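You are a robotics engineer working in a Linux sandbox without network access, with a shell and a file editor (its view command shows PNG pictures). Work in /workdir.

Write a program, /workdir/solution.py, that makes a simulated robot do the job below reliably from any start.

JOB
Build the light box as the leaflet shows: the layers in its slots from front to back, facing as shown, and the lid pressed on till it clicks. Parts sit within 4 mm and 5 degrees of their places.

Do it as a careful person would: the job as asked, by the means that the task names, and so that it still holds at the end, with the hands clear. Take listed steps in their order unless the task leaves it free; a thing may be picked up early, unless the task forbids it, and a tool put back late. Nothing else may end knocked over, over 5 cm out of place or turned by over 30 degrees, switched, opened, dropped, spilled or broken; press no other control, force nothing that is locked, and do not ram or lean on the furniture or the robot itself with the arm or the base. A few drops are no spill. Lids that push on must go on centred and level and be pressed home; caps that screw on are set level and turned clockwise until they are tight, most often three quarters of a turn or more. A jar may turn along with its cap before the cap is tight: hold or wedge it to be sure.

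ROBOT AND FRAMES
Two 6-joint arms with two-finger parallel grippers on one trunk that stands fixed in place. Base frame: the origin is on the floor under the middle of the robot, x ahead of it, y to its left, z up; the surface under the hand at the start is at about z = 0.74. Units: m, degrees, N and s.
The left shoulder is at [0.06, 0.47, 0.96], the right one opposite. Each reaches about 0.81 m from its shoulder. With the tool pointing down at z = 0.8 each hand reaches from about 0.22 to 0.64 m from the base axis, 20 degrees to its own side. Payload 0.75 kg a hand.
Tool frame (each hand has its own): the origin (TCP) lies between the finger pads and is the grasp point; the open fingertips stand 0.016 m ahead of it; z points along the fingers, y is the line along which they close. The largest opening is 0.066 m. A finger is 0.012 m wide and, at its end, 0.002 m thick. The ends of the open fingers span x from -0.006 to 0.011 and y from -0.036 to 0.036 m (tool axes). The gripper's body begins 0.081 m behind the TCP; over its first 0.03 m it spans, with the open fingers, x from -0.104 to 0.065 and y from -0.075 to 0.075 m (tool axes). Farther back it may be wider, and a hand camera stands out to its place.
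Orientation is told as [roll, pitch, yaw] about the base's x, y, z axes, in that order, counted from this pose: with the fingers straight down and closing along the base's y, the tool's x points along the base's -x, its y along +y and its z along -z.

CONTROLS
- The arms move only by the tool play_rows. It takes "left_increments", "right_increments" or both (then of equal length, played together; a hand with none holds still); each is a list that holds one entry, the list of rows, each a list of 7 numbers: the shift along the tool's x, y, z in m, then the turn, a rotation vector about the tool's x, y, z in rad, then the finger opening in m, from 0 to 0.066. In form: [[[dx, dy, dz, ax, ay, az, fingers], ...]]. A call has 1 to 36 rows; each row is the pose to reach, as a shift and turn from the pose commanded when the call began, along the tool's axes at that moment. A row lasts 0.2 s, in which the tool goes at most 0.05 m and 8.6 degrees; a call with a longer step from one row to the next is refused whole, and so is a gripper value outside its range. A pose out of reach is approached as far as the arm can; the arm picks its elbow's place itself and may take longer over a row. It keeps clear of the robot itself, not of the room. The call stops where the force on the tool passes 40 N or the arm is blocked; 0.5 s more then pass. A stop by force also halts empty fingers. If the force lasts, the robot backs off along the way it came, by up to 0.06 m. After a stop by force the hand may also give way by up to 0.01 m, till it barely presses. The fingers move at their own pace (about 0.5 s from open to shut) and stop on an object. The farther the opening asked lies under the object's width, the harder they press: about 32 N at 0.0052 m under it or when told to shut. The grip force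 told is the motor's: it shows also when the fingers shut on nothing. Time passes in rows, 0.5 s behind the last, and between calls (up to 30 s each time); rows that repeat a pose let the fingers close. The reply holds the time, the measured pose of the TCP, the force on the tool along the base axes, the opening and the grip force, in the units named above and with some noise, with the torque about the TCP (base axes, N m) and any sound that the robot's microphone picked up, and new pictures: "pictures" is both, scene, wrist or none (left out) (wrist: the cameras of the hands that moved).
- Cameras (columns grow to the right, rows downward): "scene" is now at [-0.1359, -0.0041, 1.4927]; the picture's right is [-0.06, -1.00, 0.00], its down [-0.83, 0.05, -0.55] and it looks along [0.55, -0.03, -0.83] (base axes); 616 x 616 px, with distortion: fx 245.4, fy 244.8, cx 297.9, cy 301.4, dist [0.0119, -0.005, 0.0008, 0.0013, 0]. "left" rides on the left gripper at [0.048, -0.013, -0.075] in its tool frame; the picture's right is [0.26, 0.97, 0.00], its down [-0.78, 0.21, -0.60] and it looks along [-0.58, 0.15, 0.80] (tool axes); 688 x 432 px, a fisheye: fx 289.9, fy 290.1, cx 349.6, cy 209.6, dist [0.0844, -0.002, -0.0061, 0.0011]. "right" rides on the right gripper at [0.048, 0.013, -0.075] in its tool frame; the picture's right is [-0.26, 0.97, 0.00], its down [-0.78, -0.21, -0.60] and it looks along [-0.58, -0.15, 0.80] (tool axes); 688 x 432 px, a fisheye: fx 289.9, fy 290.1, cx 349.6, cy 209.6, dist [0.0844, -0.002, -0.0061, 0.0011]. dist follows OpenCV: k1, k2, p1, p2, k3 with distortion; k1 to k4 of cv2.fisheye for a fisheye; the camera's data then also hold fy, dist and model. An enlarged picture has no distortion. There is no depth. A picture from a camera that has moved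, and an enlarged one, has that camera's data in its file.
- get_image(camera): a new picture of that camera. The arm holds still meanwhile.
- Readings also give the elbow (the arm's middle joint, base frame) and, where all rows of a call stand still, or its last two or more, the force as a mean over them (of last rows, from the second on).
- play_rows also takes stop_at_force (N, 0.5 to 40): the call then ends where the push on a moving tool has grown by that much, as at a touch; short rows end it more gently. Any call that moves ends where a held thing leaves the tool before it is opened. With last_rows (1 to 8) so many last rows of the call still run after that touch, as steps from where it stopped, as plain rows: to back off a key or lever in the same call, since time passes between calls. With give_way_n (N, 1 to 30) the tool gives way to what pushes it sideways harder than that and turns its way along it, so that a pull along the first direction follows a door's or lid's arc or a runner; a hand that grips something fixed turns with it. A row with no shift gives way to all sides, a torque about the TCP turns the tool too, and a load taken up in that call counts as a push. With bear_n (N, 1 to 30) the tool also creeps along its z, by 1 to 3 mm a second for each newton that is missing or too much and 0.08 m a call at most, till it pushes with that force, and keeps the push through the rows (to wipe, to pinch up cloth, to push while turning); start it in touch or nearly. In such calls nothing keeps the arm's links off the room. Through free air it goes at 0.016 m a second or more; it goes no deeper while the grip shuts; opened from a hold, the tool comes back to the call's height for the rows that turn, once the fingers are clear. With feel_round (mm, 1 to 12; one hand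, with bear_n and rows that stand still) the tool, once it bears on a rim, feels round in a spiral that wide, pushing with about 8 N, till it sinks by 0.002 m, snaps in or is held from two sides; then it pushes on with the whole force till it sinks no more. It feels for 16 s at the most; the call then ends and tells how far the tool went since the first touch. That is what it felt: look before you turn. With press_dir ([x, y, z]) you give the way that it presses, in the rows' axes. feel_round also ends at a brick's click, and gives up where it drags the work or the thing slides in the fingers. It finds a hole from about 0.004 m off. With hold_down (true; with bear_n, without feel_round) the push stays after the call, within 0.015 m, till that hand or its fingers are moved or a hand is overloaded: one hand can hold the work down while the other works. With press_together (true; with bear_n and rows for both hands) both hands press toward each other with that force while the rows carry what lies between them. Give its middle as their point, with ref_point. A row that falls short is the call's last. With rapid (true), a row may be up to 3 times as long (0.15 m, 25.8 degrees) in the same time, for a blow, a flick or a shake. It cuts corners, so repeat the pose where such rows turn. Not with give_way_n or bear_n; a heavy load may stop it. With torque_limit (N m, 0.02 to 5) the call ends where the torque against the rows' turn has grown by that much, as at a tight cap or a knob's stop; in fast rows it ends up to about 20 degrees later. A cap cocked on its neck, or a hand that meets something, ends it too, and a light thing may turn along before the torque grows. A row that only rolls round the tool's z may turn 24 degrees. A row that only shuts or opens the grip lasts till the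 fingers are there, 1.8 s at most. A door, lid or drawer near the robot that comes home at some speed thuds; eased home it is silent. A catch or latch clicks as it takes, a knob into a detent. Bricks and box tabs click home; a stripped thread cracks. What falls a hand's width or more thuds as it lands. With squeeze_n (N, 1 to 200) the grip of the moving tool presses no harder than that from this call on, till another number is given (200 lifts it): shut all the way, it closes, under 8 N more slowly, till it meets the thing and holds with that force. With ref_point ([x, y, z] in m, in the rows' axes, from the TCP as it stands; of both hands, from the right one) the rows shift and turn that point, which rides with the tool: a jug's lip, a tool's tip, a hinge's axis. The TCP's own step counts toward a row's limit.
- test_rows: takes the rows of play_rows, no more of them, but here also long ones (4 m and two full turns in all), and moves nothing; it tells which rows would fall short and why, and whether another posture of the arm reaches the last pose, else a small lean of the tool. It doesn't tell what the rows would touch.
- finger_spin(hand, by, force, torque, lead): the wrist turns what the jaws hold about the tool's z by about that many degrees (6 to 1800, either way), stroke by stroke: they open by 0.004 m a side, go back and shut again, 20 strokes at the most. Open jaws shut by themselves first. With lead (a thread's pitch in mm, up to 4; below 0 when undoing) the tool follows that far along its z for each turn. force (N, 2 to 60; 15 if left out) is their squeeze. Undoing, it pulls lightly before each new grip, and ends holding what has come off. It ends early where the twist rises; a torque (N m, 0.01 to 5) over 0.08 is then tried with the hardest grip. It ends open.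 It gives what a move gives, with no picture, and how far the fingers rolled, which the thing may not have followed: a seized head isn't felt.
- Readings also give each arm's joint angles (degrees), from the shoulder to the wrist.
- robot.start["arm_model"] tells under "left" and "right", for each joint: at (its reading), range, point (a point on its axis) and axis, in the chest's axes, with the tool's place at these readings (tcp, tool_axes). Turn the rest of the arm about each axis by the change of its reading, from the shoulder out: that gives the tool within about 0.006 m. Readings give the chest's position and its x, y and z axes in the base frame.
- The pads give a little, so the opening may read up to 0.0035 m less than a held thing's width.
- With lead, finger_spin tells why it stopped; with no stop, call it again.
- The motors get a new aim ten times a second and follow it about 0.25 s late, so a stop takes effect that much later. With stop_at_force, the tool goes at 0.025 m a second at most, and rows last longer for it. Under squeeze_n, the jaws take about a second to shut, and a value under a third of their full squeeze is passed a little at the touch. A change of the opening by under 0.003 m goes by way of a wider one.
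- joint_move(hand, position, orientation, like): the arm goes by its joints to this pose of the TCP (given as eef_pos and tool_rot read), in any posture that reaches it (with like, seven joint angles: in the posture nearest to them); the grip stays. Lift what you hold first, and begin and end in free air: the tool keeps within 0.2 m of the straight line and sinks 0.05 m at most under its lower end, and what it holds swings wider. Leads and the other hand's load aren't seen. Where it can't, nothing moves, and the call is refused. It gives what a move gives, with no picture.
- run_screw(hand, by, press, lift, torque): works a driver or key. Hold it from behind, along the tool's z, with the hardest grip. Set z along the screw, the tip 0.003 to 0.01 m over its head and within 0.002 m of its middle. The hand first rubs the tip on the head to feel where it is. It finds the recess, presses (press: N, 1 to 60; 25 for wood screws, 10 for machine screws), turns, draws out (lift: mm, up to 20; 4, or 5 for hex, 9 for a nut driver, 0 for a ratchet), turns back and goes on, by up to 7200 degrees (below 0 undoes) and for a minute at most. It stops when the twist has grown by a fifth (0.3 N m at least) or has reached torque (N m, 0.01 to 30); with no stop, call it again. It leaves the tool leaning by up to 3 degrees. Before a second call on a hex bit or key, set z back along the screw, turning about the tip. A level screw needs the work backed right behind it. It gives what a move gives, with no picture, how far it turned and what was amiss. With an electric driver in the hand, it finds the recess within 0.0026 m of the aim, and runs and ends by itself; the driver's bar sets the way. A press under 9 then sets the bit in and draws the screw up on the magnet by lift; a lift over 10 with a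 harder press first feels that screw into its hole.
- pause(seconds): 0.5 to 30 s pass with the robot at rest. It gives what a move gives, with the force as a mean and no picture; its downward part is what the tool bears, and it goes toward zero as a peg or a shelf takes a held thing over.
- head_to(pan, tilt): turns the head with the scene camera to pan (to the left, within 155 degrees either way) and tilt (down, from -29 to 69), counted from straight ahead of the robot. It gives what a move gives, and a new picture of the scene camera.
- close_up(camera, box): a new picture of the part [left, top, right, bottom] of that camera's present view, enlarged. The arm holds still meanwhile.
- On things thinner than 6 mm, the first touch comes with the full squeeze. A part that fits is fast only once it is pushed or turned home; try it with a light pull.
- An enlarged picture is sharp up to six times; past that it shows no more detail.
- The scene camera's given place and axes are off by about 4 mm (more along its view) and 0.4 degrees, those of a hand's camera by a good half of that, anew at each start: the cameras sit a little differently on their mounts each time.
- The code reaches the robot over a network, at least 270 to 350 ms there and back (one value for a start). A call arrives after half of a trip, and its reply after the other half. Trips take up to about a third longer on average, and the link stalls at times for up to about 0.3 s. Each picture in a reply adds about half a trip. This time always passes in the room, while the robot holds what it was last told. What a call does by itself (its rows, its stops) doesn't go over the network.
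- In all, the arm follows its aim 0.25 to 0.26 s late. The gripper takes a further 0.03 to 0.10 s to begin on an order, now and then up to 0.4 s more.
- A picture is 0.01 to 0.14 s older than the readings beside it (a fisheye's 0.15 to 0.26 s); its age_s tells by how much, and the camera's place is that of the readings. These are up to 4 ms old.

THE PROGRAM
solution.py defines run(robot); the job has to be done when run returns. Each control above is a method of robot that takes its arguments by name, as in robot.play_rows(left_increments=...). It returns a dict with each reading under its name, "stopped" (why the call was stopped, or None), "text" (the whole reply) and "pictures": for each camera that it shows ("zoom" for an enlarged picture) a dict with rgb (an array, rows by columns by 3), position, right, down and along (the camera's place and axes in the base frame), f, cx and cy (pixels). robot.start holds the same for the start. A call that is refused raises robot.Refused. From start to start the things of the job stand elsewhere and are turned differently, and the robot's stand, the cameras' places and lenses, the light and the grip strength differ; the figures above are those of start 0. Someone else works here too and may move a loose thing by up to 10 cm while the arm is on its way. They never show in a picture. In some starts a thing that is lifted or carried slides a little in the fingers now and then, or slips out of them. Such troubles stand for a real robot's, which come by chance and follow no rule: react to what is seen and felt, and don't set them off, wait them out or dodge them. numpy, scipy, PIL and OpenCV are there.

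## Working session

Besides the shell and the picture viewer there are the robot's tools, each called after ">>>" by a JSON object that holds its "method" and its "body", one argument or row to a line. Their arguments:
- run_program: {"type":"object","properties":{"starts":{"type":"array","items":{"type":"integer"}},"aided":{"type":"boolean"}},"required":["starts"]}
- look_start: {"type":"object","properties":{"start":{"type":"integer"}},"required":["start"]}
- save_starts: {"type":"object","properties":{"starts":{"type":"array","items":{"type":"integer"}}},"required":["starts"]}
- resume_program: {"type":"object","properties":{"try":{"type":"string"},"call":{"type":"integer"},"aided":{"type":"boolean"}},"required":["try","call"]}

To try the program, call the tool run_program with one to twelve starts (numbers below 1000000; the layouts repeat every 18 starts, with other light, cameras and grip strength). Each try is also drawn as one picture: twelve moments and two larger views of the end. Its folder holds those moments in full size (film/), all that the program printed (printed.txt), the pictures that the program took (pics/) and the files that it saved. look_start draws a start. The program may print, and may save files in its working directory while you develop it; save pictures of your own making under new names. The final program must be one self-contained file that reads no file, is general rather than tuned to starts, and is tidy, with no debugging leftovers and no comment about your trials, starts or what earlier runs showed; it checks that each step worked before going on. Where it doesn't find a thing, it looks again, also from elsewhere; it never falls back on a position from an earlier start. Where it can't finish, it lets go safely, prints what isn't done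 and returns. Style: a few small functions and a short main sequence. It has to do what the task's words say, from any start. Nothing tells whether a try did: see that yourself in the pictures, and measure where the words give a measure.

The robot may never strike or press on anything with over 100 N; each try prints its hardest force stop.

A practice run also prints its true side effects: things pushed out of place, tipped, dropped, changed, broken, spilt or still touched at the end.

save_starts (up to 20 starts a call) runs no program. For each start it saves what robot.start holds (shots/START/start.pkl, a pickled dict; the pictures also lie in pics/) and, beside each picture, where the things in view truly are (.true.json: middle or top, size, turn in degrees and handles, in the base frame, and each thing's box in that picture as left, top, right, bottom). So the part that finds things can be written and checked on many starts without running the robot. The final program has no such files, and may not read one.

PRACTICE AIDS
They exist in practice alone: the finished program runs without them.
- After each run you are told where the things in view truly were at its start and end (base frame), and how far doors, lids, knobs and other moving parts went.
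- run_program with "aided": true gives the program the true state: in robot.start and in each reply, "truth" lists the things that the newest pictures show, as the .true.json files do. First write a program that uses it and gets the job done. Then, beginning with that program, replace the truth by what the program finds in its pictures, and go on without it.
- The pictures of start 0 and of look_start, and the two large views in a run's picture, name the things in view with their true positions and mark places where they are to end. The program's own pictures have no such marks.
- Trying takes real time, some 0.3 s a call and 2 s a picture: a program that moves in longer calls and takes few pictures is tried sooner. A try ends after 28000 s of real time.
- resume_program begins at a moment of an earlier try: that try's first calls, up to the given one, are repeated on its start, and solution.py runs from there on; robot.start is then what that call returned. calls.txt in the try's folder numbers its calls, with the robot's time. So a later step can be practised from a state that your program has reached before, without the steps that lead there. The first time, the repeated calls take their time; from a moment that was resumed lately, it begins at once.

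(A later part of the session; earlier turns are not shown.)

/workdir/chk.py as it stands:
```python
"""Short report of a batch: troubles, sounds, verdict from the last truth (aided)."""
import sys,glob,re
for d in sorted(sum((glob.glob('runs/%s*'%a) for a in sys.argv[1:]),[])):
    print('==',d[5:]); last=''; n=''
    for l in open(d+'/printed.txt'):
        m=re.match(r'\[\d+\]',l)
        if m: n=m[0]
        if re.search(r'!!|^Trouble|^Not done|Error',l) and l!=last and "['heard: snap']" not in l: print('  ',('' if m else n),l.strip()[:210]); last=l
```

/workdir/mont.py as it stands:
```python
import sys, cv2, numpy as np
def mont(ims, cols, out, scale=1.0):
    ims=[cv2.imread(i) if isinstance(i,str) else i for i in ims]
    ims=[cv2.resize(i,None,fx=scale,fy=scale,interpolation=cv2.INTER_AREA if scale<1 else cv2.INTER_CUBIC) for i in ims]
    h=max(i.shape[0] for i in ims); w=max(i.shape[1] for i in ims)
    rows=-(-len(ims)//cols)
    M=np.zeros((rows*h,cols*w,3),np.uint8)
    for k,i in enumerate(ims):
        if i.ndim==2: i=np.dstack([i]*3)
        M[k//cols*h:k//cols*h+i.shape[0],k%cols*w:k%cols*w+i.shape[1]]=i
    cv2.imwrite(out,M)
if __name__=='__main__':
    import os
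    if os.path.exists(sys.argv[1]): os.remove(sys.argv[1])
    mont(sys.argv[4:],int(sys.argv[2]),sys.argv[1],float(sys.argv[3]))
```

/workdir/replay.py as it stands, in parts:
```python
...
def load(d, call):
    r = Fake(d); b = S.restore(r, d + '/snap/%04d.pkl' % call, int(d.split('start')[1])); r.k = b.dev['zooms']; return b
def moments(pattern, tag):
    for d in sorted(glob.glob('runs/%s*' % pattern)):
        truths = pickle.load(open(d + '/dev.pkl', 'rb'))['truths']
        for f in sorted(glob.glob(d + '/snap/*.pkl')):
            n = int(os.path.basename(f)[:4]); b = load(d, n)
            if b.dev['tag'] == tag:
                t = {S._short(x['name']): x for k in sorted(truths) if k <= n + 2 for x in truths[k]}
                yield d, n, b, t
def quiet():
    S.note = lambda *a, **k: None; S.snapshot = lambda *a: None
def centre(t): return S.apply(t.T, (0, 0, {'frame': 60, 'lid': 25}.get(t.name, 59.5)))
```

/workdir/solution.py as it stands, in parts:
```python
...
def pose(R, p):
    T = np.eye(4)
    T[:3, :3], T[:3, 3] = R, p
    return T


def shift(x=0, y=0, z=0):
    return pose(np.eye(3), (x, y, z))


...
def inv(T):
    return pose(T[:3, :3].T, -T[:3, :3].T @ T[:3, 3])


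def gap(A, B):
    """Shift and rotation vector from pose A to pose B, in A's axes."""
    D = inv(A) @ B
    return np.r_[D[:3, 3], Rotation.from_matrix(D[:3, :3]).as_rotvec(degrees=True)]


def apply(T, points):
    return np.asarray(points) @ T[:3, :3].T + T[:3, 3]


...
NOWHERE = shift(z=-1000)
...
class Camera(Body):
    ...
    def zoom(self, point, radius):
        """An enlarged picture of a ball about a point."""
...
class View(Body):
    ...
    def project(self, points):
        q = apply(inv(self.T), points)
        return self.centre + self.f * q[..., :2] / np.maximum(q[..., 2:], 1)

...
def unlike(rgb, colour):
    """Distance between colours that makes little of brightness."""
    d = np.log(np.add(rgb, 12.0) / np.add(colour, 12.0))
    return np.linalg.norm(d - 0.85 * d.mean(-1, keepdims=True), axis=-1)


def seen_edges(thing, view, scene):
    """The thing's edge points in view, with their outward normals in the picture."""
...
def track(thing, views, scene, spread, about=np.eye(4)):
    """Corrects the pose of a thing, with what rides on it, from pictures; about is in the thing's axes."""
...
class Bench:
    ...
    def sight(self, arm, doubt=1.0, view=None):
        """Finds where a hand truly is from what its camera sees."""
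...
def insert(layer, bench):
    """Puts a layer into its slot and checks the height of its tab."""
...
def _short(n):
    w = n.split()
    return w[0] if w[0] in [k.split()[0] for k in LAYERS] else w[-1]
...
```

>>> {"method": "run_program", "body": {
  "starts": [73,78,80,81,83,87],
  "aided": true
}}

```text
start 73: the program ran to its end; ended at 225 s after 132 calls; force stops 0; side effects: none; picture: runs/015_start73/film.png
truly, at the start (base frame, m): oak light box frame middle [0.492, 0.11, 0.808], turned -90.0 degrees; clear front pane middle [0.431, 0.325, 0.807], turned -90.0 degrees; black card layer middle [0.506, -0.105, 0.807], turned -90.0 degrees; blue card layer middle [0.531, 0.325, 0.807], turned -90.0 degrees; purple card layer middle [0.407, -0.105, 0.807], turned -90.0 degrees; pink card layer middle [0.332, 0.325, 0.807], turned -90.0 degrees; orange card layer middle [0.482, 0.325, 0.807], turned -90.0 degrees; yellow card layer middle [0.457, -0.105, 0.807], turned -90.0 degrees; white diffuser sheet middle [0.356, -0.105, 0.807], turned -90.0 degrees; green lamp panel middle [0.38, 0.325, 0.808], turned -90.0 degrees; oak light box lid middle [0.343, 0.11, 0.773], turned -90.0 degrees; card layer board middle [0.43, 0.11, 0.751], turned -90.0 degrees
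truly, at the end (base frame, m): oak light box frame middle [0.353, 0.079, 0.808], turned -91.0 degrees; clear front pane middle [0.341, 0.263, 0.825], turned -175.0 degrees; black card layer middle [0.468, -0.091, 0.818], turned -91.0 degrees; blue card layer middle [0.348, 0.075, 0.89], turned -85.0 degrees; purple card layer middle [0.403, -0.111, 0.807], turned -90.0 degrees; pink card layer middle [0.327, 0.325, 0.807], turned -90.0 degrees; orange card layer middle [0.482, 0.325, 0.807], turned -90.0 degrees; yellow card layer middle [0.452, -0.105, 0.807], turned -90.0 degrees; white diffuser sheet middle [0.357, -0.105, 0.807], turned -90.0 degrees; green lamp panel middle [0.38, 0.325, 0.808], turned -90.0 degrees; oak light box lid middle [0.394, 0.529, 0.765], turned -1.0 degrees

start 78: the program ran to its end; ended at 219 s after 132 calls; force stops 0; side effects: none; picture: runs/015_start78/film.png
truly, at the start (base frame, m): oak light box frame middle [0.492, 0.06, 0.808], turned -90.0 degrees; clear front pane middle [0.432, 0.275, 0.807], turned -90.0 degrees; black card layer middle [0.506, -0.155, 0.807], turned -90.0 degrees; blue card layer middle [0.532, 0.275, 0.807], turned -90.0 degrees; purple card layer middle [0.407, -0.155, 0.807], turned -90.0 degrees; pink card layer middle [0.332, 0.275, 0.807], turned -90.0 degrees; orange card layer middle [0.482, 0.275, 0.807], turned -90.0 degrees; yellow card layer middle [0.456, -0.155, 0.807], turned -90.0 degrees; white diffuser sheet middle [0.356, -0.155, 0.807], turned -90.0 degrees; green lamp panel middle [0.38, 0.275, 0.808], turned -90.0 degrees; oak light box lid middle [0.343, 0.06, 0.773], turned -90.0 degrees; card layer board middle [0.43, 0.06, 0.751], turned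 -90.0 degrees
truly, at the end (base frame, m): oak light box frame middle [0.355, 0.031, 0.808], turned -88.0 degrees; clear front pane middle [0.46, 0.261, 0.811], turned -90.0 degrees; black card layer middle [0.508, -0.158, 0.807], turned -90.0 degrees; blue card layer middle [0.328, 0.025, 0.891], turned -90.0 degrees; purple card layer middle [0.364, 0.057, 0.834], turned -80.0 degrees; pink card layer middle [0.332, 0.275, 0.807], turned -90.0 degrees; orange card layer middle [0.483, 0.275, 0.807], turned -90.0 degrees; yellow card layer middle [0.457, -0.155, 0.807], turned -90.0 degrees; white diffuser sheet middle [0.357, -0.155, 0.807], turned -90.0 degrees; green lamp panel middle [0.38, 0.275, 0.808], turned -90.0 degrees; oak light box lid middle [0.405, 0.485, 0.765], turned 1.0 degrees

start 80: the program ran to its end; ended at 49 s after 28 calls; force stops 0; side effects: none; picture: runs/015_start80/film.png
truly, at the start (base frame, m): oak light box frame middle [0.542, 0.16, 0.808], turned -90.0 degrees; clear front pane middle [0.482, 0.375, 0.807], turned -90.0 degrees; black card layer middle [0.556, -0.055, 0.807], turned -90.0 degrees; blue card layer middle [0.582, 0.375, 0.807], turned -90.0 degrees; purple card layer middle [0.457, -0.055, 0.807], turned -90.0 degrees; pink card layer middle [0.382, 0.375, 0.807], turned -90.0 degrees; orange card layer middle [0.532, 0.375, 0.807], turned -90.0 degrees; yellow card layer middle [0.506, -0.055, 0.807], turned -90.0 degrees; white diffuser sheet middle [0.406, -0.055, 0.807], turned -90.0 degrees; green lamp panel middle [0.43, 0.375, 0.808], turned -90.0 degrees; oak light box lid middle [0.393, 0.16, 0.773], turned -90.0 degrees; card layer board middle [0.48, 0.16, 0.751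], turned -90.0 degrees
truly, at the end (base frame, m): oak light box frame middle [0.542, 0.16, 0.808], turned -90.0 degrees; clear front pane middle [0.482, 0.375, 0.807], turned -90.0 degrees; black card layer middle [0.556, -0.055, 0.807], turned -90.0 degrees; blue card layer middle [0.582, 0.375, 0.807], turned -90.0 degrees; purple card layer middle [0.457, -0.055, 0.807], turned -90.0 degrees; pink card layer middle [0.382, 0.375, 0.807], turned -90.0 degrees; orange card layer middle [0.532, 0.375, 0.807], turned -90.0 degrees; yellow card layer middle [0.506, -0.055, 0.807], turned -90.0 degrees; white diffuser sheet middle [0.406, -0.055, 0.807], turned -90.0 degrees; green lamp panel middle [0.43, 0.375, 0.808], turned -90.0 degrees; oak light box lid middle [0.397, 0.109, 0.773], turned -90.0 degrees; card layer board middle [0.48, 0.16, 0.751], turned -90.0 degrees; light box leaflet middle [0.786, 0.069, 0.873], turned -88.0 degrees

start 81: the program ran to its end; ended at 409 s after 263 calls; force stops 0; side effects: none; picture: runs/015_start81/film.png
truly, at the start (base frame, m): oak light box frame middle [0.492, 0.06, 0.808], turned -90.0 degrees; clear front pane middle [0.432, 0.275, 0.807], turned -90.0 degrees; black card layer middle [0.506, -0.155, 0.807], turned -90.0 degrees; blue card layer middle [0.532, 0.275, 0.807], turned -90.0 degrees; purple card layer middle [0.407, -0.155, 0.807], turned -90.0 degrees; pink card layer middle [0.332, 0.275, 0.807], turned -90.0 degrees; orange card layer middle [0.482, 0.275, 0.807], turned -90.0 degrees; yellow card layer middle [0.456, -0.155, 0.807], turned -90.0 degrees; white diffuser sheet middle [0.356, -0.155, 0.807], turned -90.0 degrees; green lamp panel middle [0.38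, 0.275, 0.808], turned -90.0 degrees; oak light box lid middle [0.343, 0.06, 0.773], turned -90.0 degrees; card layer board middle [0.43, 0.06, 0.751], turned -90.0 degrees; light box leaflet middle [0.75, 0.148, 0.873], turned -103.0 degrees
truly, at the end (base frame, m): oak light box frame middle [0.351, 0.027, 0.808], turned -90.0 degrees; clear front pane middle [0.31, 0.028, 0.823], turned -90.0 degrees; black card layer middle [0.32, 0.027, 0.823], turned -90.0 degrees; blue card layer middle [0.33, 0.028, 0.823], turned -90.0 degrees; purple card layer middle [0.34, 0.027, 0.823], turned -90.0 degrees; pink card layer middle [0.351, 0.033, 0.891], turned -89.0 degrees; orange card layer middle [0.542, 0.25, 0.763], turned -88.0 degrees; yellow card layer middle [0.486, -0.062, 0.763], turned -117.0 degrees; white diffuser sheet middle [0.422, -0.155, 0.764], turned -90.0 degrees; green lamp panel middle [0.38, 0.275, 0.808], turned -90.0 degrees; oak light box lid middle [0.384, 0.481, 0.765], turned -1.0 degrees

start 83: the program ran to its end; ended at 274 s after 166 calls; force stops 0; side effects: none; picture: runs/015_start83/film.png
truly, at the start (base frame, m): oak light box frame middle [0.542, 0.11, 0.808], turned -90.0 degrees; clear front pane middle [0.482, 0.325, 0.807], turned -90.0 degrees; black card layer middle [0.556, -0.105, 0.807], turned -90.0 degrees; blue card layer middle [0.582, 0.325, 0.807], turned -90.0 degrees; purple card layer middle [0.457, -0.105, 0.807], turned -90.0 degrees; pink card layer middle [0.382, 0.325, 0.807], turned -90.0 degrees; orange card layer middle [0.532, 0.325, 0.807], turned -90.0 degrees; yellow card layer middle [0.506, -0.105, 0.807], turned -90.0 degrees; white diffuser sheet middle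 [0.406, -0.105, 0.807], turned -90.0 degrees; green lamp panel middle [0.43, 0.325, 0.808], turned -90.0 degrees; oak light box lid middle [0.393, 0.11, 0.773], turned -90.0 degrees; card layer board middle [0.48, 0.11, 0.751], turned -90.0 degrees
truly, at the end (base frame, m): oak light box frame middle [0.411, 0.087, 0.808], turned -99.0 degrees; clear front pane middle [0.37, 0.095, 0.823], turned -99.0 degrees; black card layer middle [0.38, 0.091, 0.823], turned -99.0 degrees; blue card layer middle [0.484, 0.2, 0.815], turned -94.0 degrees; purple card layer middle [0.409, -0.134, 0.828], turned 0.0 degrees; pink card layer middle [0.411, 0.325, 0.816], turned -89.0 degrees; orange card layer middle [0.532, 0.325, 0.807], turned -90.0 degrees; yellow card layer middle [0.507, -0.105, 0.807], turned -90.0 degrees; white diffuser sheet middle [0.402, -0.105, 0.807], turned -90.0 degrees; green lamp panel middle [0.432, 0.325, 0.808], turned -90.0 degrees; oak light box lid middle [0.448, 0.541, 0.765], turned 0.0 degrees

start 87: the program ran to its end; ended at 265 s after 164 calls; force stops 0; side effects: none; picture: runs/015_start87/film.png
truly, at the start (base frame, m): oak light box frame middle [0.492, 0.06, 0.808], turned -90.0 degrees; clear front pane middle [0.432, 0.275, 0.807], turned -90.0 degrees; black card layer middle [0.506, -0.155, 0.807], turned -90.0 degrees; blue card layer middle [0.532, 0.275, 0.807], turned -90.0 degrees; purple card layer middle [0.407, -0.155, 0.807], turned -90.0 degrees; pink card layer middle [0.332, 0.275, 0.807], turned -90.0 degrees; orange card layer middle [0.482, 0.275, 0.807], turned -90.0 degrees; yellow card layer middle [0.456, -0.155, 0.807], turned -90.0 degrees; white diffuser sheet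 middle [0.356, -0.155, 0.807], turned -90.0 degrees; green lamp panel middle [0.38, 0.275, 0.808], turned -90.0 degrees; oak light box lid middle [0.343, 0.06, 0.773], turned -90.0 degrees; card layer board middle [0.43, 0.06, 0.751], turned -90.0 degrees; light box leaflet middle [0.729, -0.025, 0.873], turned -85.0 degrees
truly, at the end (base frame, m): oak light box frame middle [0.354, 0.028, 0.808], turned -89.0 degrees; clear front pane middle [0.313, 0.027, 0.823], turned -89.0 degrees; black card layer middle [0.412, -0.054, 0.818], turned -91.0 degrees; blue card layer middle [0.367, 0.019, 0.846], turned -82.0 degrees; purple card layer middle [0.379, -0.156, 0.812], turned -90.0 degrees; pink card layer middle [0.363, 0.253, 0.816], turned -88.0 degrees; orange card layer middle [0.482, 0.275, 0.807], turned -90.0 degrees; yellow card layer middle [0.457, -0.155, 0.807], turned -90.0 degrees; white diffuser sheet middle [0.352, -0.155, 0.807], turned -90.0 degrees; green lamp panel middle [0.382, 0.275, 0.808], turned -90.0 degrees; oak light box lid middle [0.392, 0.487, 0.765], turned 0.0 degrees
```

```bash
cd /workdir; python3 chk.py 015 | cut -c1-160; grep -hE "^\[[0-9]+\] lost" runs/015_*/printed.txt | cut -c1-260; ls runs/015_start81/ov | grep lost; python3 mont.py tmp/a.jpg 5 0.5 runs/015_*/ov/*lost0.jpg
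```

```text
== 015_start73
    [75] !! DROP clear pane 6 11 [-214.6   -1.3  152.5]
    [76] !! width clear pane 1.1 0.1
    [77] !! width clear pane 0.1 8.1
    [92] !! DROP black layer 1 11 [219.1  72.  149.6]
    [93] !! play_rows None ['heard: thud']
    [93] !! width black layer 0.8 0.1
    [94] !! width black layer 0.1 7.9
    [109] !! DROP blue layer 12 16 [-216.3  101.3  150.4]
    [110] !! width blue layer 0.8 0.0
    [111] !! width blue layer 0.0 8.0
    [125] !! DROP purple layer 1 6 [216.7 -25.   22.8]
    [126] !! width purple layer 0.7 0.0
    [128] !! width purple layer 0.0 7.9
== 015_start78
    [74] !! DROP clear pane 6 10 [-213.8   -0.1   25.7]
    [75] !! play_rows None ['heard: thud']
    [75] !! width clear pane 1.2 0.1
    [77] !! width clear pane 0.1 7.9
    [91] !! DROP black layer 4 8 [217.1  74.4  20.9]
    [92] !! width black layer 0.8 0.0
    [94] !! width black layer 0.0 8.0
    [109] !! DROP blue layer 13 17 [-214.1   98.2  149.5]
    [110] !! width blue layer 0.7 0.0
    [111] !! width blue layer 0.0 8.0
    [126] !! DROP purple layer 6 10 [216.1 -25.3 151.7]
    [128] !! width purple layer 0.1 7.8
== 015_start80
   [27] Error         ~~~~~~~~~^^^^^^^
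== 015_start81
    [208] !! width pink layer 0.8 7.9
    [223] !! DROP orange layer 1 12 [-216.5   48.7  149.5]
    [224] !! play_rows None ['heard: thud']
    [224] !! width orange layer 1.3 0.1
    [225] !! width orange layer 0.1 8.0
    [240] !! DROP yellow layer 6 10 [217.2  23.7 151.3]
    [242] !! width yellow layer 0.3 7.7
    [256] !! DROP white diffuser 1 6 [214.4 -75.4  25.2]
    [257] !! width white diffuser 0.9 0.2
    [259] !! width white diffuser 0.2 8.200000000000001
== 015_start83
    [108] !! DROP black layer 11 15 [214.5  76.2 155.9]
    [110] !! width black layer 0.0 7.7
    [126] !! DROP blue layer 6 13 [-218.    99.8  152.3]
    [127] !! play_rows None ['heard: thud']
    [128] !! width blue layer 0.0 8.200000000000001
    [143] !! DROP purple layer 4 9 [215.4 -25.7 150.8]
    [145] !! width purple layer 0.1 7.9
    [159] !! DROP pink layer 5 9 [-214.6  -99.3   25.7]
    [160] !! play_rows None ['heard: thud']
    [160] !! width pink layer 0.8 0.0
    [162] !! width pink layer 0.0 8.200000000000001
== 015_start87
    [107] !! DROP black layer 5 11 [217.1  73.7 149.5]
    [108] !! play_rows None ['heard: thud']
    [108] !! width black layer 0.7 0.0
    [109] !! width black layer 0.0 7.8
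    [124] !! DROP blue layer 11 15 [-213.5   97.8  149.9]
    [125] !! width blue layer 0.7 0.0
    [126] !! width blue layer 0.0 8.1
    [140] !! DROP purple layer 3 7 [215.5 -26.6  25.1]
    [143] !! width purple layer 0.0 8.0
    [158] !! DROP pink layer 1 10 [-213.5  -99.2  153.5]
    [159] !! play_rows None ['heard: thud']
    [160] !! width pink layer 0.0 8.4
[81] lost clear pane {'name': 'clear front pane', 'centre': [0.341, 0.263, 0.825], 'size': [0.138, 0.002, 0.119], 'yaw': -175.0, 'tilt': 83, 'foot_top_z': [0.757, 0.894]}
[98] lost black layer {'name': 'black card layer', 'centre': [0.468, -0.091, 0.818], 'size': [0.138, 0.002, 0.119], 'yaw': -91.0, 'tilt': 20, 'foot_top_z': [0.762, 0.875]}
[115] lost blue layer {'name': 'blue card layer', 'centre': [0.348, 0.075, 0.89], 'size': [0.138, 0.002, 0.119], 'yaw': -85.0, 'tilt': 34, 'foot_top_z': [0.803, 0.976]}
[132] lost purple layer {'name': 'purple card layer', 'centre': [0.403, -0.111, 0.807], 'size': [0.138, 0.002, 0.119], 'yaw': -90.0, 'tilt': 2, 'foot_top_z': [0.748, 0.867]}
[81] lost clear pane {'name': 'clear front pane', 'centre': [0.46, 0.261, 0.811], 'size': [0.138, 0.002, 0.119], 'yaw': -90.0, 'tilt': 31, 'foot_top_z': [0.759, 0.862]}
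[98] lost black layer {'name': 'black card layer', 'centre': [0.508, -0.158, 0.807], 'size': [0.138, 0.002, 0.119], 'yaw': -90.0, 'tilt': 3, 'foot_top_z': [0.748, 0.867]}
[115] lost blue layer {'name': 'blue card layer', 'centre': [0.328, 0.025, 0.891], 'size': [0.138, 0.002, 0.119], 'yaw': -90.0, 'tilt': 31, 'foot_top_z': [0.805, 0.977]}
[132] lost purple layer {'name': 'purple card layer', 'centre': [0.364, 0.057, 0.834], 'size': [0.138, 0.002, 0.119], 'yaw': -80.0, 'tilt': 89, 'foot_top_z': [0.764, 0.904]}
[212] lost pink layer {'name': 'pink card layer', 'centre': [0.351, 0.033, 0.891], 'size': [0.138, 0.002, 0.119], 'yaw': -89.0, 'tilt': 31, 'foot_top_z': [0.805, 0.978]}
[229] lost orange layer {'name': 'orange card layer', 'centre': [0.542, 0.25, 0.763], 'size': [0.138, 0.002, 0.119], 'yaw': -88.0, 'tilt': 90, 'foot_top_z': [0.762, 0.764]}
[246] lost yellow layer {'name': 'yellow card layer', 'centre': [0.486, -0.064, 0.761], 'size': [0.138, 0.002, 0.119], 'yaw': -118.0, 'tilt': 86, 'foot_top_z': [0.748, 0.773]}
[263] lost white diffuser {'name': 'white diffuser sheet', 'centre': [0.422, -0.155, 0.764], 'size': [0.138, 0.002, 0.119], 'yaw': -90.0, 'tilt': 90, 'foot_top_z': [0.762, 0.766]}
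[114] lost black layer {'name': 'black card layer', 'centre': [0.379, 0.096, 0.894], 'size': [0.138, 0.002, 0.119], 'yaw': -99.0, 'tilt': 6, 'foot_top_z': [0.829, 0.96]}
[132] lost blue layer {'name': 'blue card layer', 'centre': [0.484, 0.2, 0.815], 'size': [0.138, 0.002, 0.119], 'yaw': -94.0, 'tilt': 10, 'foot_top_z': [0.748, 0.882]}
[149] lost purple layer {'name': 'purple card layer', 'centre': [0.409, -0.134, 0.828], 'size': [0.138, 0.002, 0.119], 'yaw': 0.0, 'tilt': 90, 'foot_top_z': [0.762, 0.894]}
[166] lost pink layer {'name': 'pink card layer', 'centre': [0.411, 0.325, 0.816], 'size': [0.138, 0.002, 0.119], 'yaw': -89.0, 'tilt': 25, 'foot_top_z': [0.762, 0.87]}
[113] lost black layer {'name': 'black card layer', 'centre': [0.412, -0.054, 0.818], 'size': [0.138, 0.002, 0.119], 'yaw': -91.0, 'tilt': 11, 'foot_top_z': [0.747, 0.888]}
[130] lost blue layer {'name': 'blue card layer', 'centre': [0.367, 0.019, 0.846], 'size': [0.138, 0.002, 0.119], 'yaw': -82.0, 'tilt': 73, 'foot_top_z': [0.763, 0.929]}
[147] lost purple layer {'name': 'purple card layer', 'centre': [0.379, -0.156, 0.812], 'size': [0.138, 0.002, 0.119], 'yaw': -90.0, 'tilt': 26, 'foot_top_z': [0.758, 0.866]}
[164] lost pink layer {'name': 'pink card layer', 'centre': [0.363, 0.253, 0.816], 'size': [0.138, 0.002, 0.119], 'yaw': -88.0, 'tilt': 25, 'foot_top_z': [0.762, 0.871]}
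0212_lost0.jpg
0212_lost1.jpg
0212_lost2.jpg
0229_lost0.jpg
0229_lost1.jpg
0229_lost2.jpg
0246_lost0.jpg
0246_lost1.jpg
0246_lost2.jpg
0263_lost0.jpg
0263_lost1.jpg
0263_lost2.jpg
```

View /workdir/tmp/a.jpg

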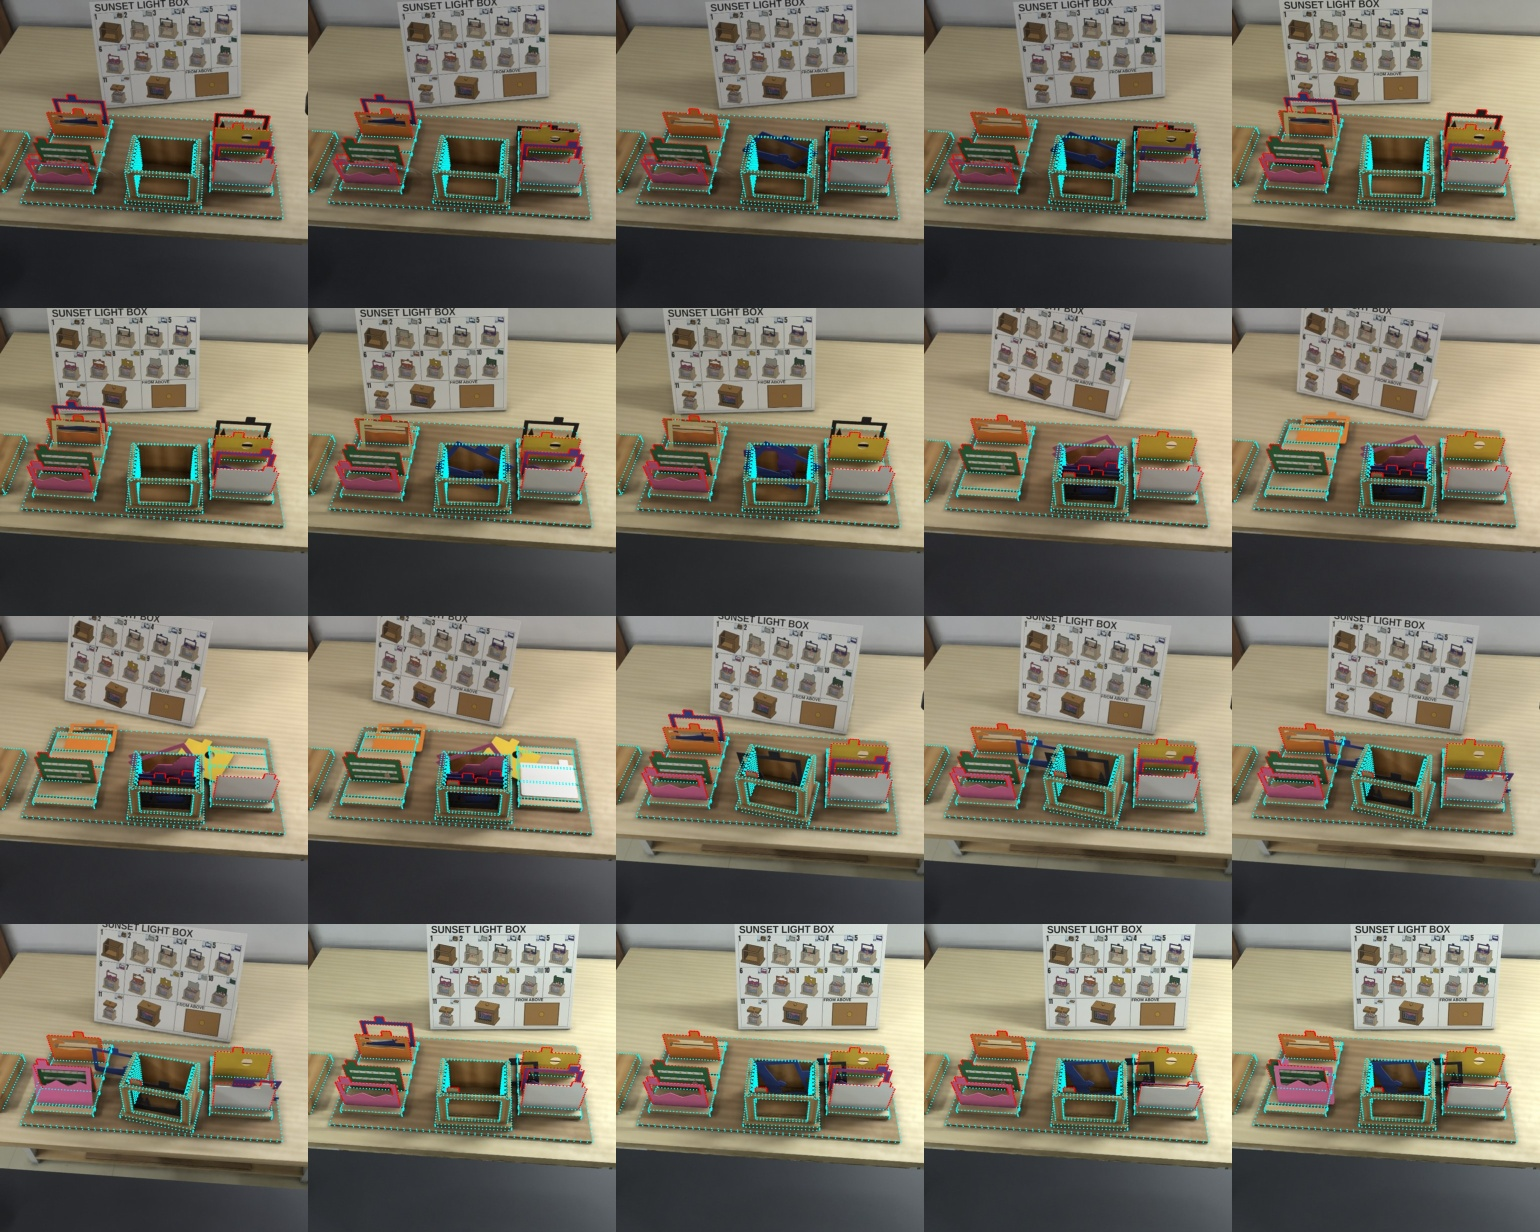

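```bash
cd /workdir && grep -v "^ *$" runs/015_start80/printed.txt | tail -18 | cut -c1-170; python3 mont.py tmp/a.jpg 3 0.8 runs/015_start73/ov/0081_lost?.jpg runs/015_start87/ov/0130_lost?.jpg; python3 -c "
import cv2,glob
for f in glob.glob('runs/015_start73/ov/0081_lost?.jpg'): print(cv2.imread(f).shape)"; nproc
```

```text
[27] search lid [0.0, 0.86, 0.86, 0.86, 0.85, 0.41, 0.85, 0.77, 0.15] | est-true [-3.6 -2.6  2.5] yaw -89.9 -90.0 tilt 0
Error         ~~~~~~~~~^^^^^^^
  File "solution.py", line 848, in make_room
    set_lid_aside(bench, spot)
    ~~~~~~~~~~~~~^^^^^^^^^^^^^
  File "solution.py", line 1099, in g
    snapshot(name); return f(*a, **k)
                           ~^^^^^^^^^
  File "solution.py", line 800, in set_lid_aside
    arm, goal = lift_lid(bench, goals)
                ~~~~~~~~^^^^^^^^^^^^^^
  File "solution.py", line 786, in lift_lid
    take(bench, arm, lid, grip, 50, (18, 30), lambda: bench.locate(lid))
    ~~~~^^^^^^^^^^^^^^^^^^^^^^^^^^^^^^^^^^^^^^^^^^^^^^^^^^^^^^^^^^^^^^^^
  File "solution.py", line 708, in take
    raise Trouble(f"the {thing.name} has been moved")
<run_path>.Trouble: the lid has been moved
real 73 s, cpu 18 s
(688, 688, 3)
(688, 688, 3)
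(616, 616, 3)
2
```

View /workdir/tmp/a.jpg

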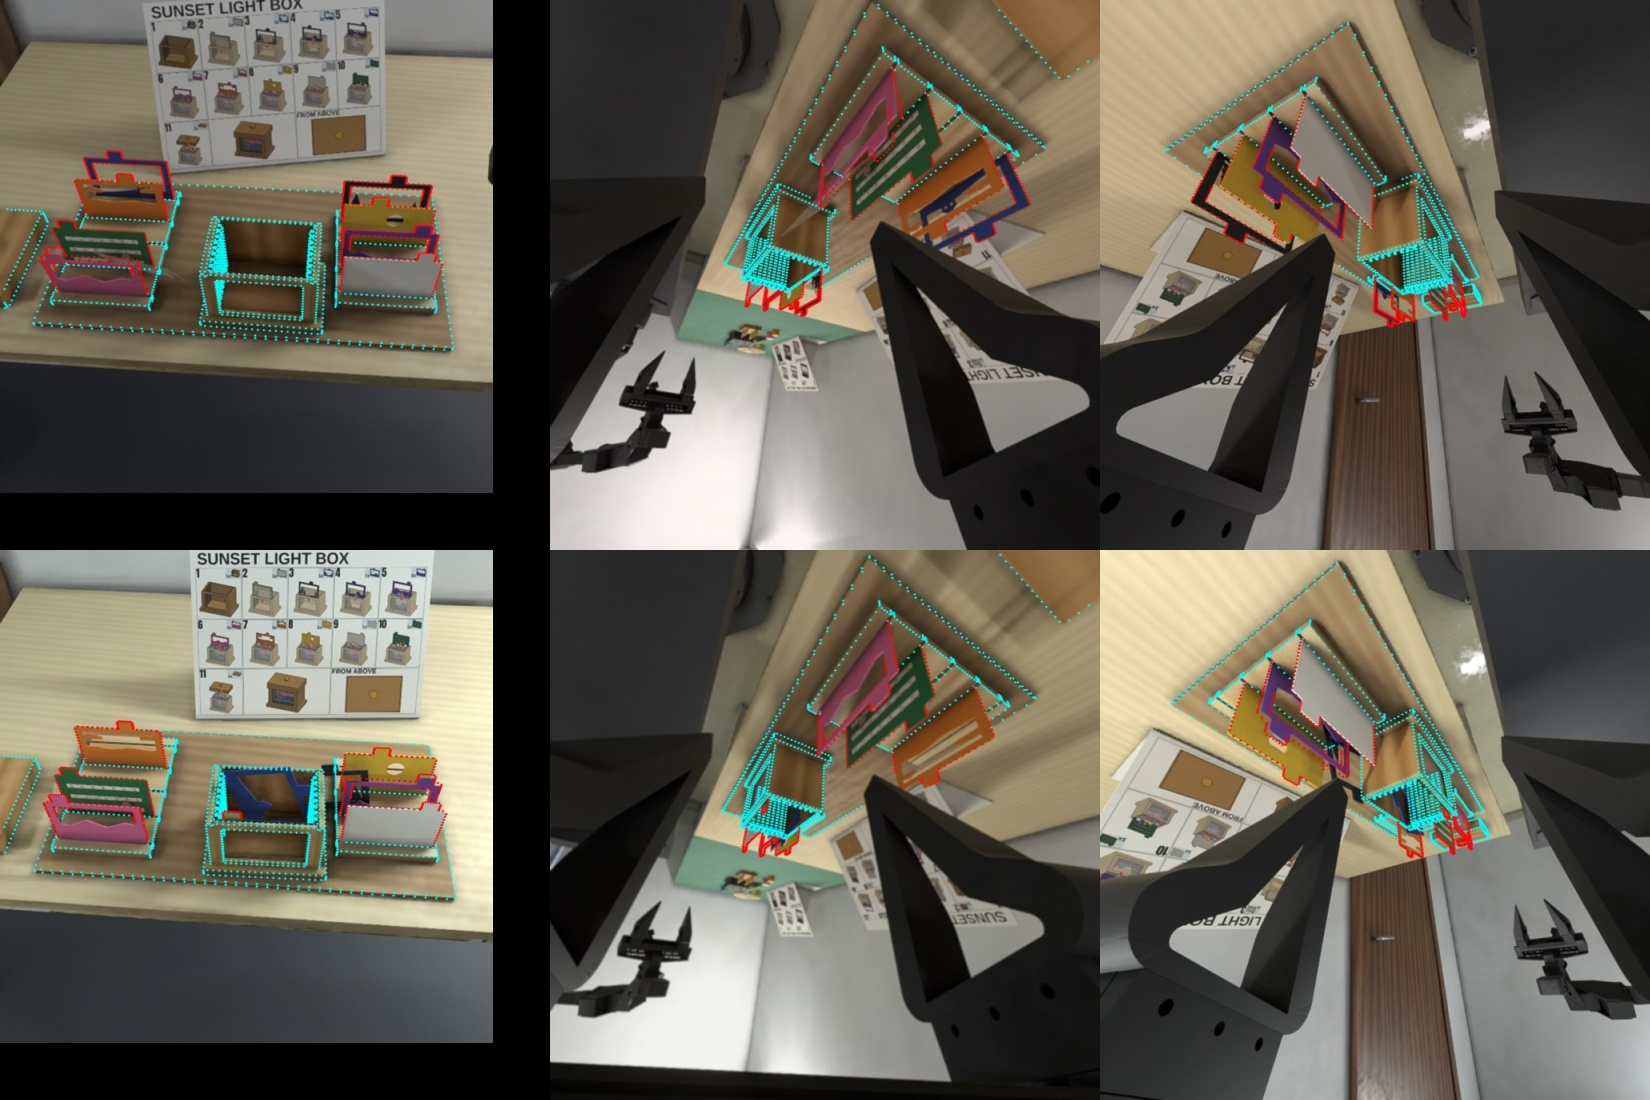

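```bash
cd /workdir && cat > tmp/hunt.py <<'E'
import sys; sys.path.insert(0,'/workdir')
from replay import *
from solution import *
import time
quiet()
def edge_maps(view, blur, mask=1):
    dx, dy = (cv2.Sobel(view.rgb, cv2.CV_32F, *order) / 4 for order in ((1, 0), (0, 1)))
    slope = np.sqrt((dx ** 2 + dy ** 2).sum(2)) / (np.linalg.norm(view.rgb, axis=2) + 40)
    angle = 0.5 * np.arctan2(2 * (dx * dy).sum(2), (dx ** 2 - dy ** 2).sum(2))
    strength = np.float32(mask * slope ** 2 / (slope ** 2 + 0.07 ** 2))
    disc = cv2.getStructuringElement(cv2.MORPH_ELLIPSE, (int(blur) | 1,) * 2)
    maps = np.array([cv2.GaussianBlur(cv2.dilate(cv2.blur(strength * np.cos(angle - k * np.pi / 12) ** 24, (3, 3)), disc),
                                      (0, 0), blur / 2) for k in range(12)])
    return maps - 0.7 * maps.mean(0)

def unexplained(thing, view, scene):
    mask = np.ones(view.rgb.shape[:2], np.float32)
    if thing.colour is not None:
        mask = cv2.dilate(np.float32(np.exp(-np.maximum(unlike(view.rgb, thing.colour) - 0.2, 0) ** 2 / 0.03)), np.ones((7, 7)))
    for other in scene:
        if other is not thing:
            p, normal = seen_edges(other, view, scene)
            for uv, along in zip(view.project(p), normal[:, ::-1] * (6, -6)):
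                cv2.line(mask, np.int32(uv - along + 0.5), np.int32(uv + along + 0.5), 0.1, 4)
    return mask

def support(thing, R, t, view, maps):
    p, along = np.float32(np.swapaxes(thing.edges[::len(thing.edges) // 45 + 1], 0, 1)[:2])
    back = inv(view.T)
    R, t = np.float32(back[:3, :3] @ R), np.float32(apply(back, t))
    (x, y, z), (dx, dy, dz) = np.swapaxes(R @ p.T + t[..., None], 0, 1), np.swapaxes(R @ along.T, 0, 1)
    direction = np.round(np.arctan2(x * dz - dx * z, dy * z - y * dz) * (12 / np.pi)).astype(int) % 12
    u, v = (np.clip(c + view.f * a / z + 0.5, 0, size - 1).astype(int) for c, a, size in zip(view.centre, (x, y), maps.shape[:0:-1]))
    return maps[direction, v, u].mean(1)

def hunt(thing, views, scene, guess, spread):
    random, middle = np.random.default_rng(0), thing.edges[:, 0].mean(0)
    thing.T = NOWHERE
    masks = [unexplained(thing, view, scene) for view in views]
    def poses(x):
        R = guess[:3, :3] @ Rotation.from_rotvec(x[:, 3:], degrees=True).as_matrix()
        return R, apply(guess, x[:, :3]) - R @ middle
    x = random.normal(size=(60000, 6)) * spread
    for blur, count in ((20, 5000), (12, 2000), (7, 600), (4, 200)):
        maps = [edge_maps(view, blur * view.f / np.linalg.norm(gap(view.T, guess)[:3]), mask) for view, mask in zip(views, masks)]
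        def rate(x):
            R, t = poses(x)
            return sum(support(thing, R, t, view, m) for view, m in zip(views, maps))
        x = x[np.argsort(-rate(x))[:count]]
        votes = rate(x)
        for _ in range(N):
            trial = x + random.normal(size=x.shape) * blur * random.uniform(0, 0.8, (count, 1))
            new = rate(trial)
            x[new > votes], votes = trial[new > votes], np.maximum(new, votes)
    results = []
    for _ in range(10):
        k = votes.argmax(); v = votes[k]
        votes[np.abs(x - x[k]).max(1) < 8] = -9
        thing.T = pose(*(a[0] for a in poses(x[[k]])))
        q = track(thing, views, scene, (3, 3, 3, 3, 3, 3), shift(*middle))
        n = [sum(len(seen_edges(thing, view, others)[0]) for view in views) for others in (scene, [thing])]
        results.append((q * min(1, 2 * n[0] / (n[1] + 1)), q, n[0], v, thing.T))
    return results
N = 40
if __name__ == '__main__':
  for d in sorted(glob.glob('runs/015_*')):
    truths = pickle.load(open(d + '/dev.pkl', 'rb'))['truths']
    for f in sorted(glob.glob(d + '/snap/*.pkl')):
        n = int(os.path.basename(f)[:4]); b = load(d, n)
        if not b.dev['tag'].startswith('lost'): continue
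        layer, = [l for l in b.layers if l.name == b.dev['tag'][5:]]
        t = {S._short(x['name']): x for k in sorted(truths) if k <= n + 3 for x in truths[k]}
        views = [c.zoom(apply(b.board.T, (0, -30, 50)), 380) for c in b.cameras]
        for arm, v in zip(b.arms, views[1:]): b.sight(arm, 1, v)
        bias = centre(b.frame) - np.array(t['frame']['centre']) * 1000
        true = np.array(t[S._short(layer.name)]['centre']) * 1000 + bias
        t0 = time.time()
        guess = b.board.T @ shift(layer.groove[0, 3] / 2, layer.groove[1, 3] / 2 - 40, 70)
        res = hunt(layer, views, b.scene, guess, (100, 60, 40, 40, 50, 25))
        res.sort(key=lambda r: -r[0])
        print(d[9:], n, layer.name, 'tilt', t[S._short(layer.name)]['tilt'], '%.0fs' % (time.time() - t0), ' | '.join('%.2f q%.2f n%d v%.2f e%.0f' % (*r[:4], np.linalg.norm(apply(r[4], (0, 0, 59.5)) - true)) for r in res[:4]), 'best e %.0f' % min(np.linalg.norm(apply(r[4], (0, 0, 59.5)) - true) for r in res), flush=True)
E
python3 tmp/hunt.py
```

```text
start73 78 clear pane tilt 83 6s 0.41 q0.41 n378 v1.39 e229 | 0.40 q0.40 n406 v1.24 e234 | 0.38 q0.38 n391 v1.36 e345 | 0.37 q0.37 n387 v1.35 e333 best e 94
start73 95 black layer tilt 20 6s 0.46 q0.60 n120 v1.17 e431 | 0.42 q0.42 n321 v1.19 e239 | 0.40 q0.40 n276 v1.25 e241 | 0.39 q0.39 n292 v1.20 e252 best e 239
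start73 112 blue layer tilt 34 6s 0.80 q0.80 n336 v0.75 e1 | 0.30 q0.30 n301 v0.72 e30 | 0.28 q0.28 n200 v0.70 e64 | 0.26 q0.26 n266 v0.78 e35 best e 1
start73 129 purple layer tilt 2 6s 0.48 q0.51 n128 v1.20 e44 | 0.47 q0.49 n103 v1.23 e49 | 0.46 q0.46 n217 v1.20 e50 | 0.44 q0.44 n148 v1.20 e30 best e 29
start78 78 clear pane tilt 31 7s 0.37 q0.37 n385 v1.44 e424 | 0.36 q0.36 n401 v1.33 e320 | 0.35 q0.35 n311 v1.37 e443 | 0.34 q0.34 n409 v1.42 e419 best e 288
start78 95 black layer tilt 3 6s 0.41 q0.41 n303 v1.52 e41 | 0.41 q0.41 n265 v1.40 e33 | 0.40 q0.40 n301 v1.49 e45 | 0.40 q0.40 n265 v1.38 e46 best e 33
start78 112 blue layer tilt 31 6s 0.81 q0.81 n317 v0.61 e1 | 0.23 q0.23 n227 v0.57 e63 | 0.16 q0.16 n185 v0.57 e93 | 0.03 q0.09 n44 v0.57 e204 best e 1
start78 129 purple layer tilt 89 6s 0.30 q0.30 n208 v0.48 e57 | 0.24 q0.24 n290 v0.49 e73 | 0.24 q0.24 n288 v0.46 e75 | 0.22 q0.22 n242 v0.48 e69 best e 50
start81 209 pink layer tilt 31 6s 0.75 q0.75 n278 v0.72 e1 | 0.36 q0.36 n232 v0.66 e32 | 0.24 q0.24 n180 v0.65 e137 | 0.18 q0.33 n88 v0.68 e290 best e 1
start81 226 orange layer tilt 90 6s 0.44 q0.44 n185 v1.05 e37 | 0.44 q0.44 n212 v1.02 e40 | 0.41 q0.41 n185 v1.01 e46 | 0.40 q0.40 n176 v1.01 e33 best e 31
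start81 243 yellow layer tilt 86 6s 0.87 q0.87 n165 v0.84 e2 | 0.87 q0.87 n165 v0.67 e2 | 0.35 q0.35 n172 v0.66 e320 | 0.31 q0.31 n182 v0.70 e311 best e 2
start81 260 white diffuser tilt 90 7s 0.42 q0.42 n231 v1.38 e215 | 0.41 q0.41 n231 v1.39 e219 | 0.37 q0.37 n231 v1.43 e194 | 0.37 q0.37 n230 v1.45 e197 best e 192
start83 111 black layer tilt 6 6s 0.55 q0.55 n221 v1.17 e352 | 0.50 q0.50 n225 v1.21 e301 | 0.41 q0.41 n329 v1.21 e224 | 0.40 q0.40 n326 v1.24 e193 best e 177
start83 129 blue layer tilt 10 6s 0.30 q0.30 n218 v0.74 e40 | 0.28 q0.28 n249 v0.74 e32 | 0.23 q0.23 n211 v0.74 e41 | 0.23 q0.23 n219 v0.74 e36 best e 32
start83 146 purple layer tilt 90 6s 0.35 q0.35 n249 v0.74 e38 | 0.35 q0.35 n281 v0.73 e38 | 0.34 q0.34 n260 v0.73 e47 | 0.34 q0.34 n282 v0.74 e24 best e 24
start83 163 pink layer tilt 25 6s 0.42 q0.42 n166 v0.94 e63 | 0.40 q0.41 n129 v0.96 e58 | 0.38 q0.38 n152 v0.92 e47 | 0.36 q0.38 n133 v0.97 e59 best e 46
start87 110 black layer tilt 11 6s 0.60 q0.60 n217 v1.34 e206 | 0.55 q0.55 n197 v1.30 e190 | 0.50 q0.50 n298 v1.54 e243 | 0.49 q0.49 n272 v1.43 e218 best e 190
start87 127 blue layer tilt 73 6s 0.32 q0.32 n188 v0.67 e37 | 0.31 q0.31 n174 v0.65 e19 | 0.30 q0.30 n178 v0.73 e21 | 0.29 q0.29 n167 v0.77 e30 best e 19
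start87 144 purple layer tilt 26 6s 0.53 q0.53 n154 v0.84 e14 | 0.51 q0.51 n127 v0.85 e24 | 0.49 q0.49 n158 v0.86 e19 | 0.49 q0.49 n136 v0.84 e29 best e 9
start87 161 pink layer tilt 25 6s 0.33 q0.35 n154 v1.06 e45 | 0.29 q0.36 n113 v1.11 e57 | 0.27 q0.34 n118 v1.05 e67 | 0.27 q0.33 n108 v1.05 e71 best e 45
```

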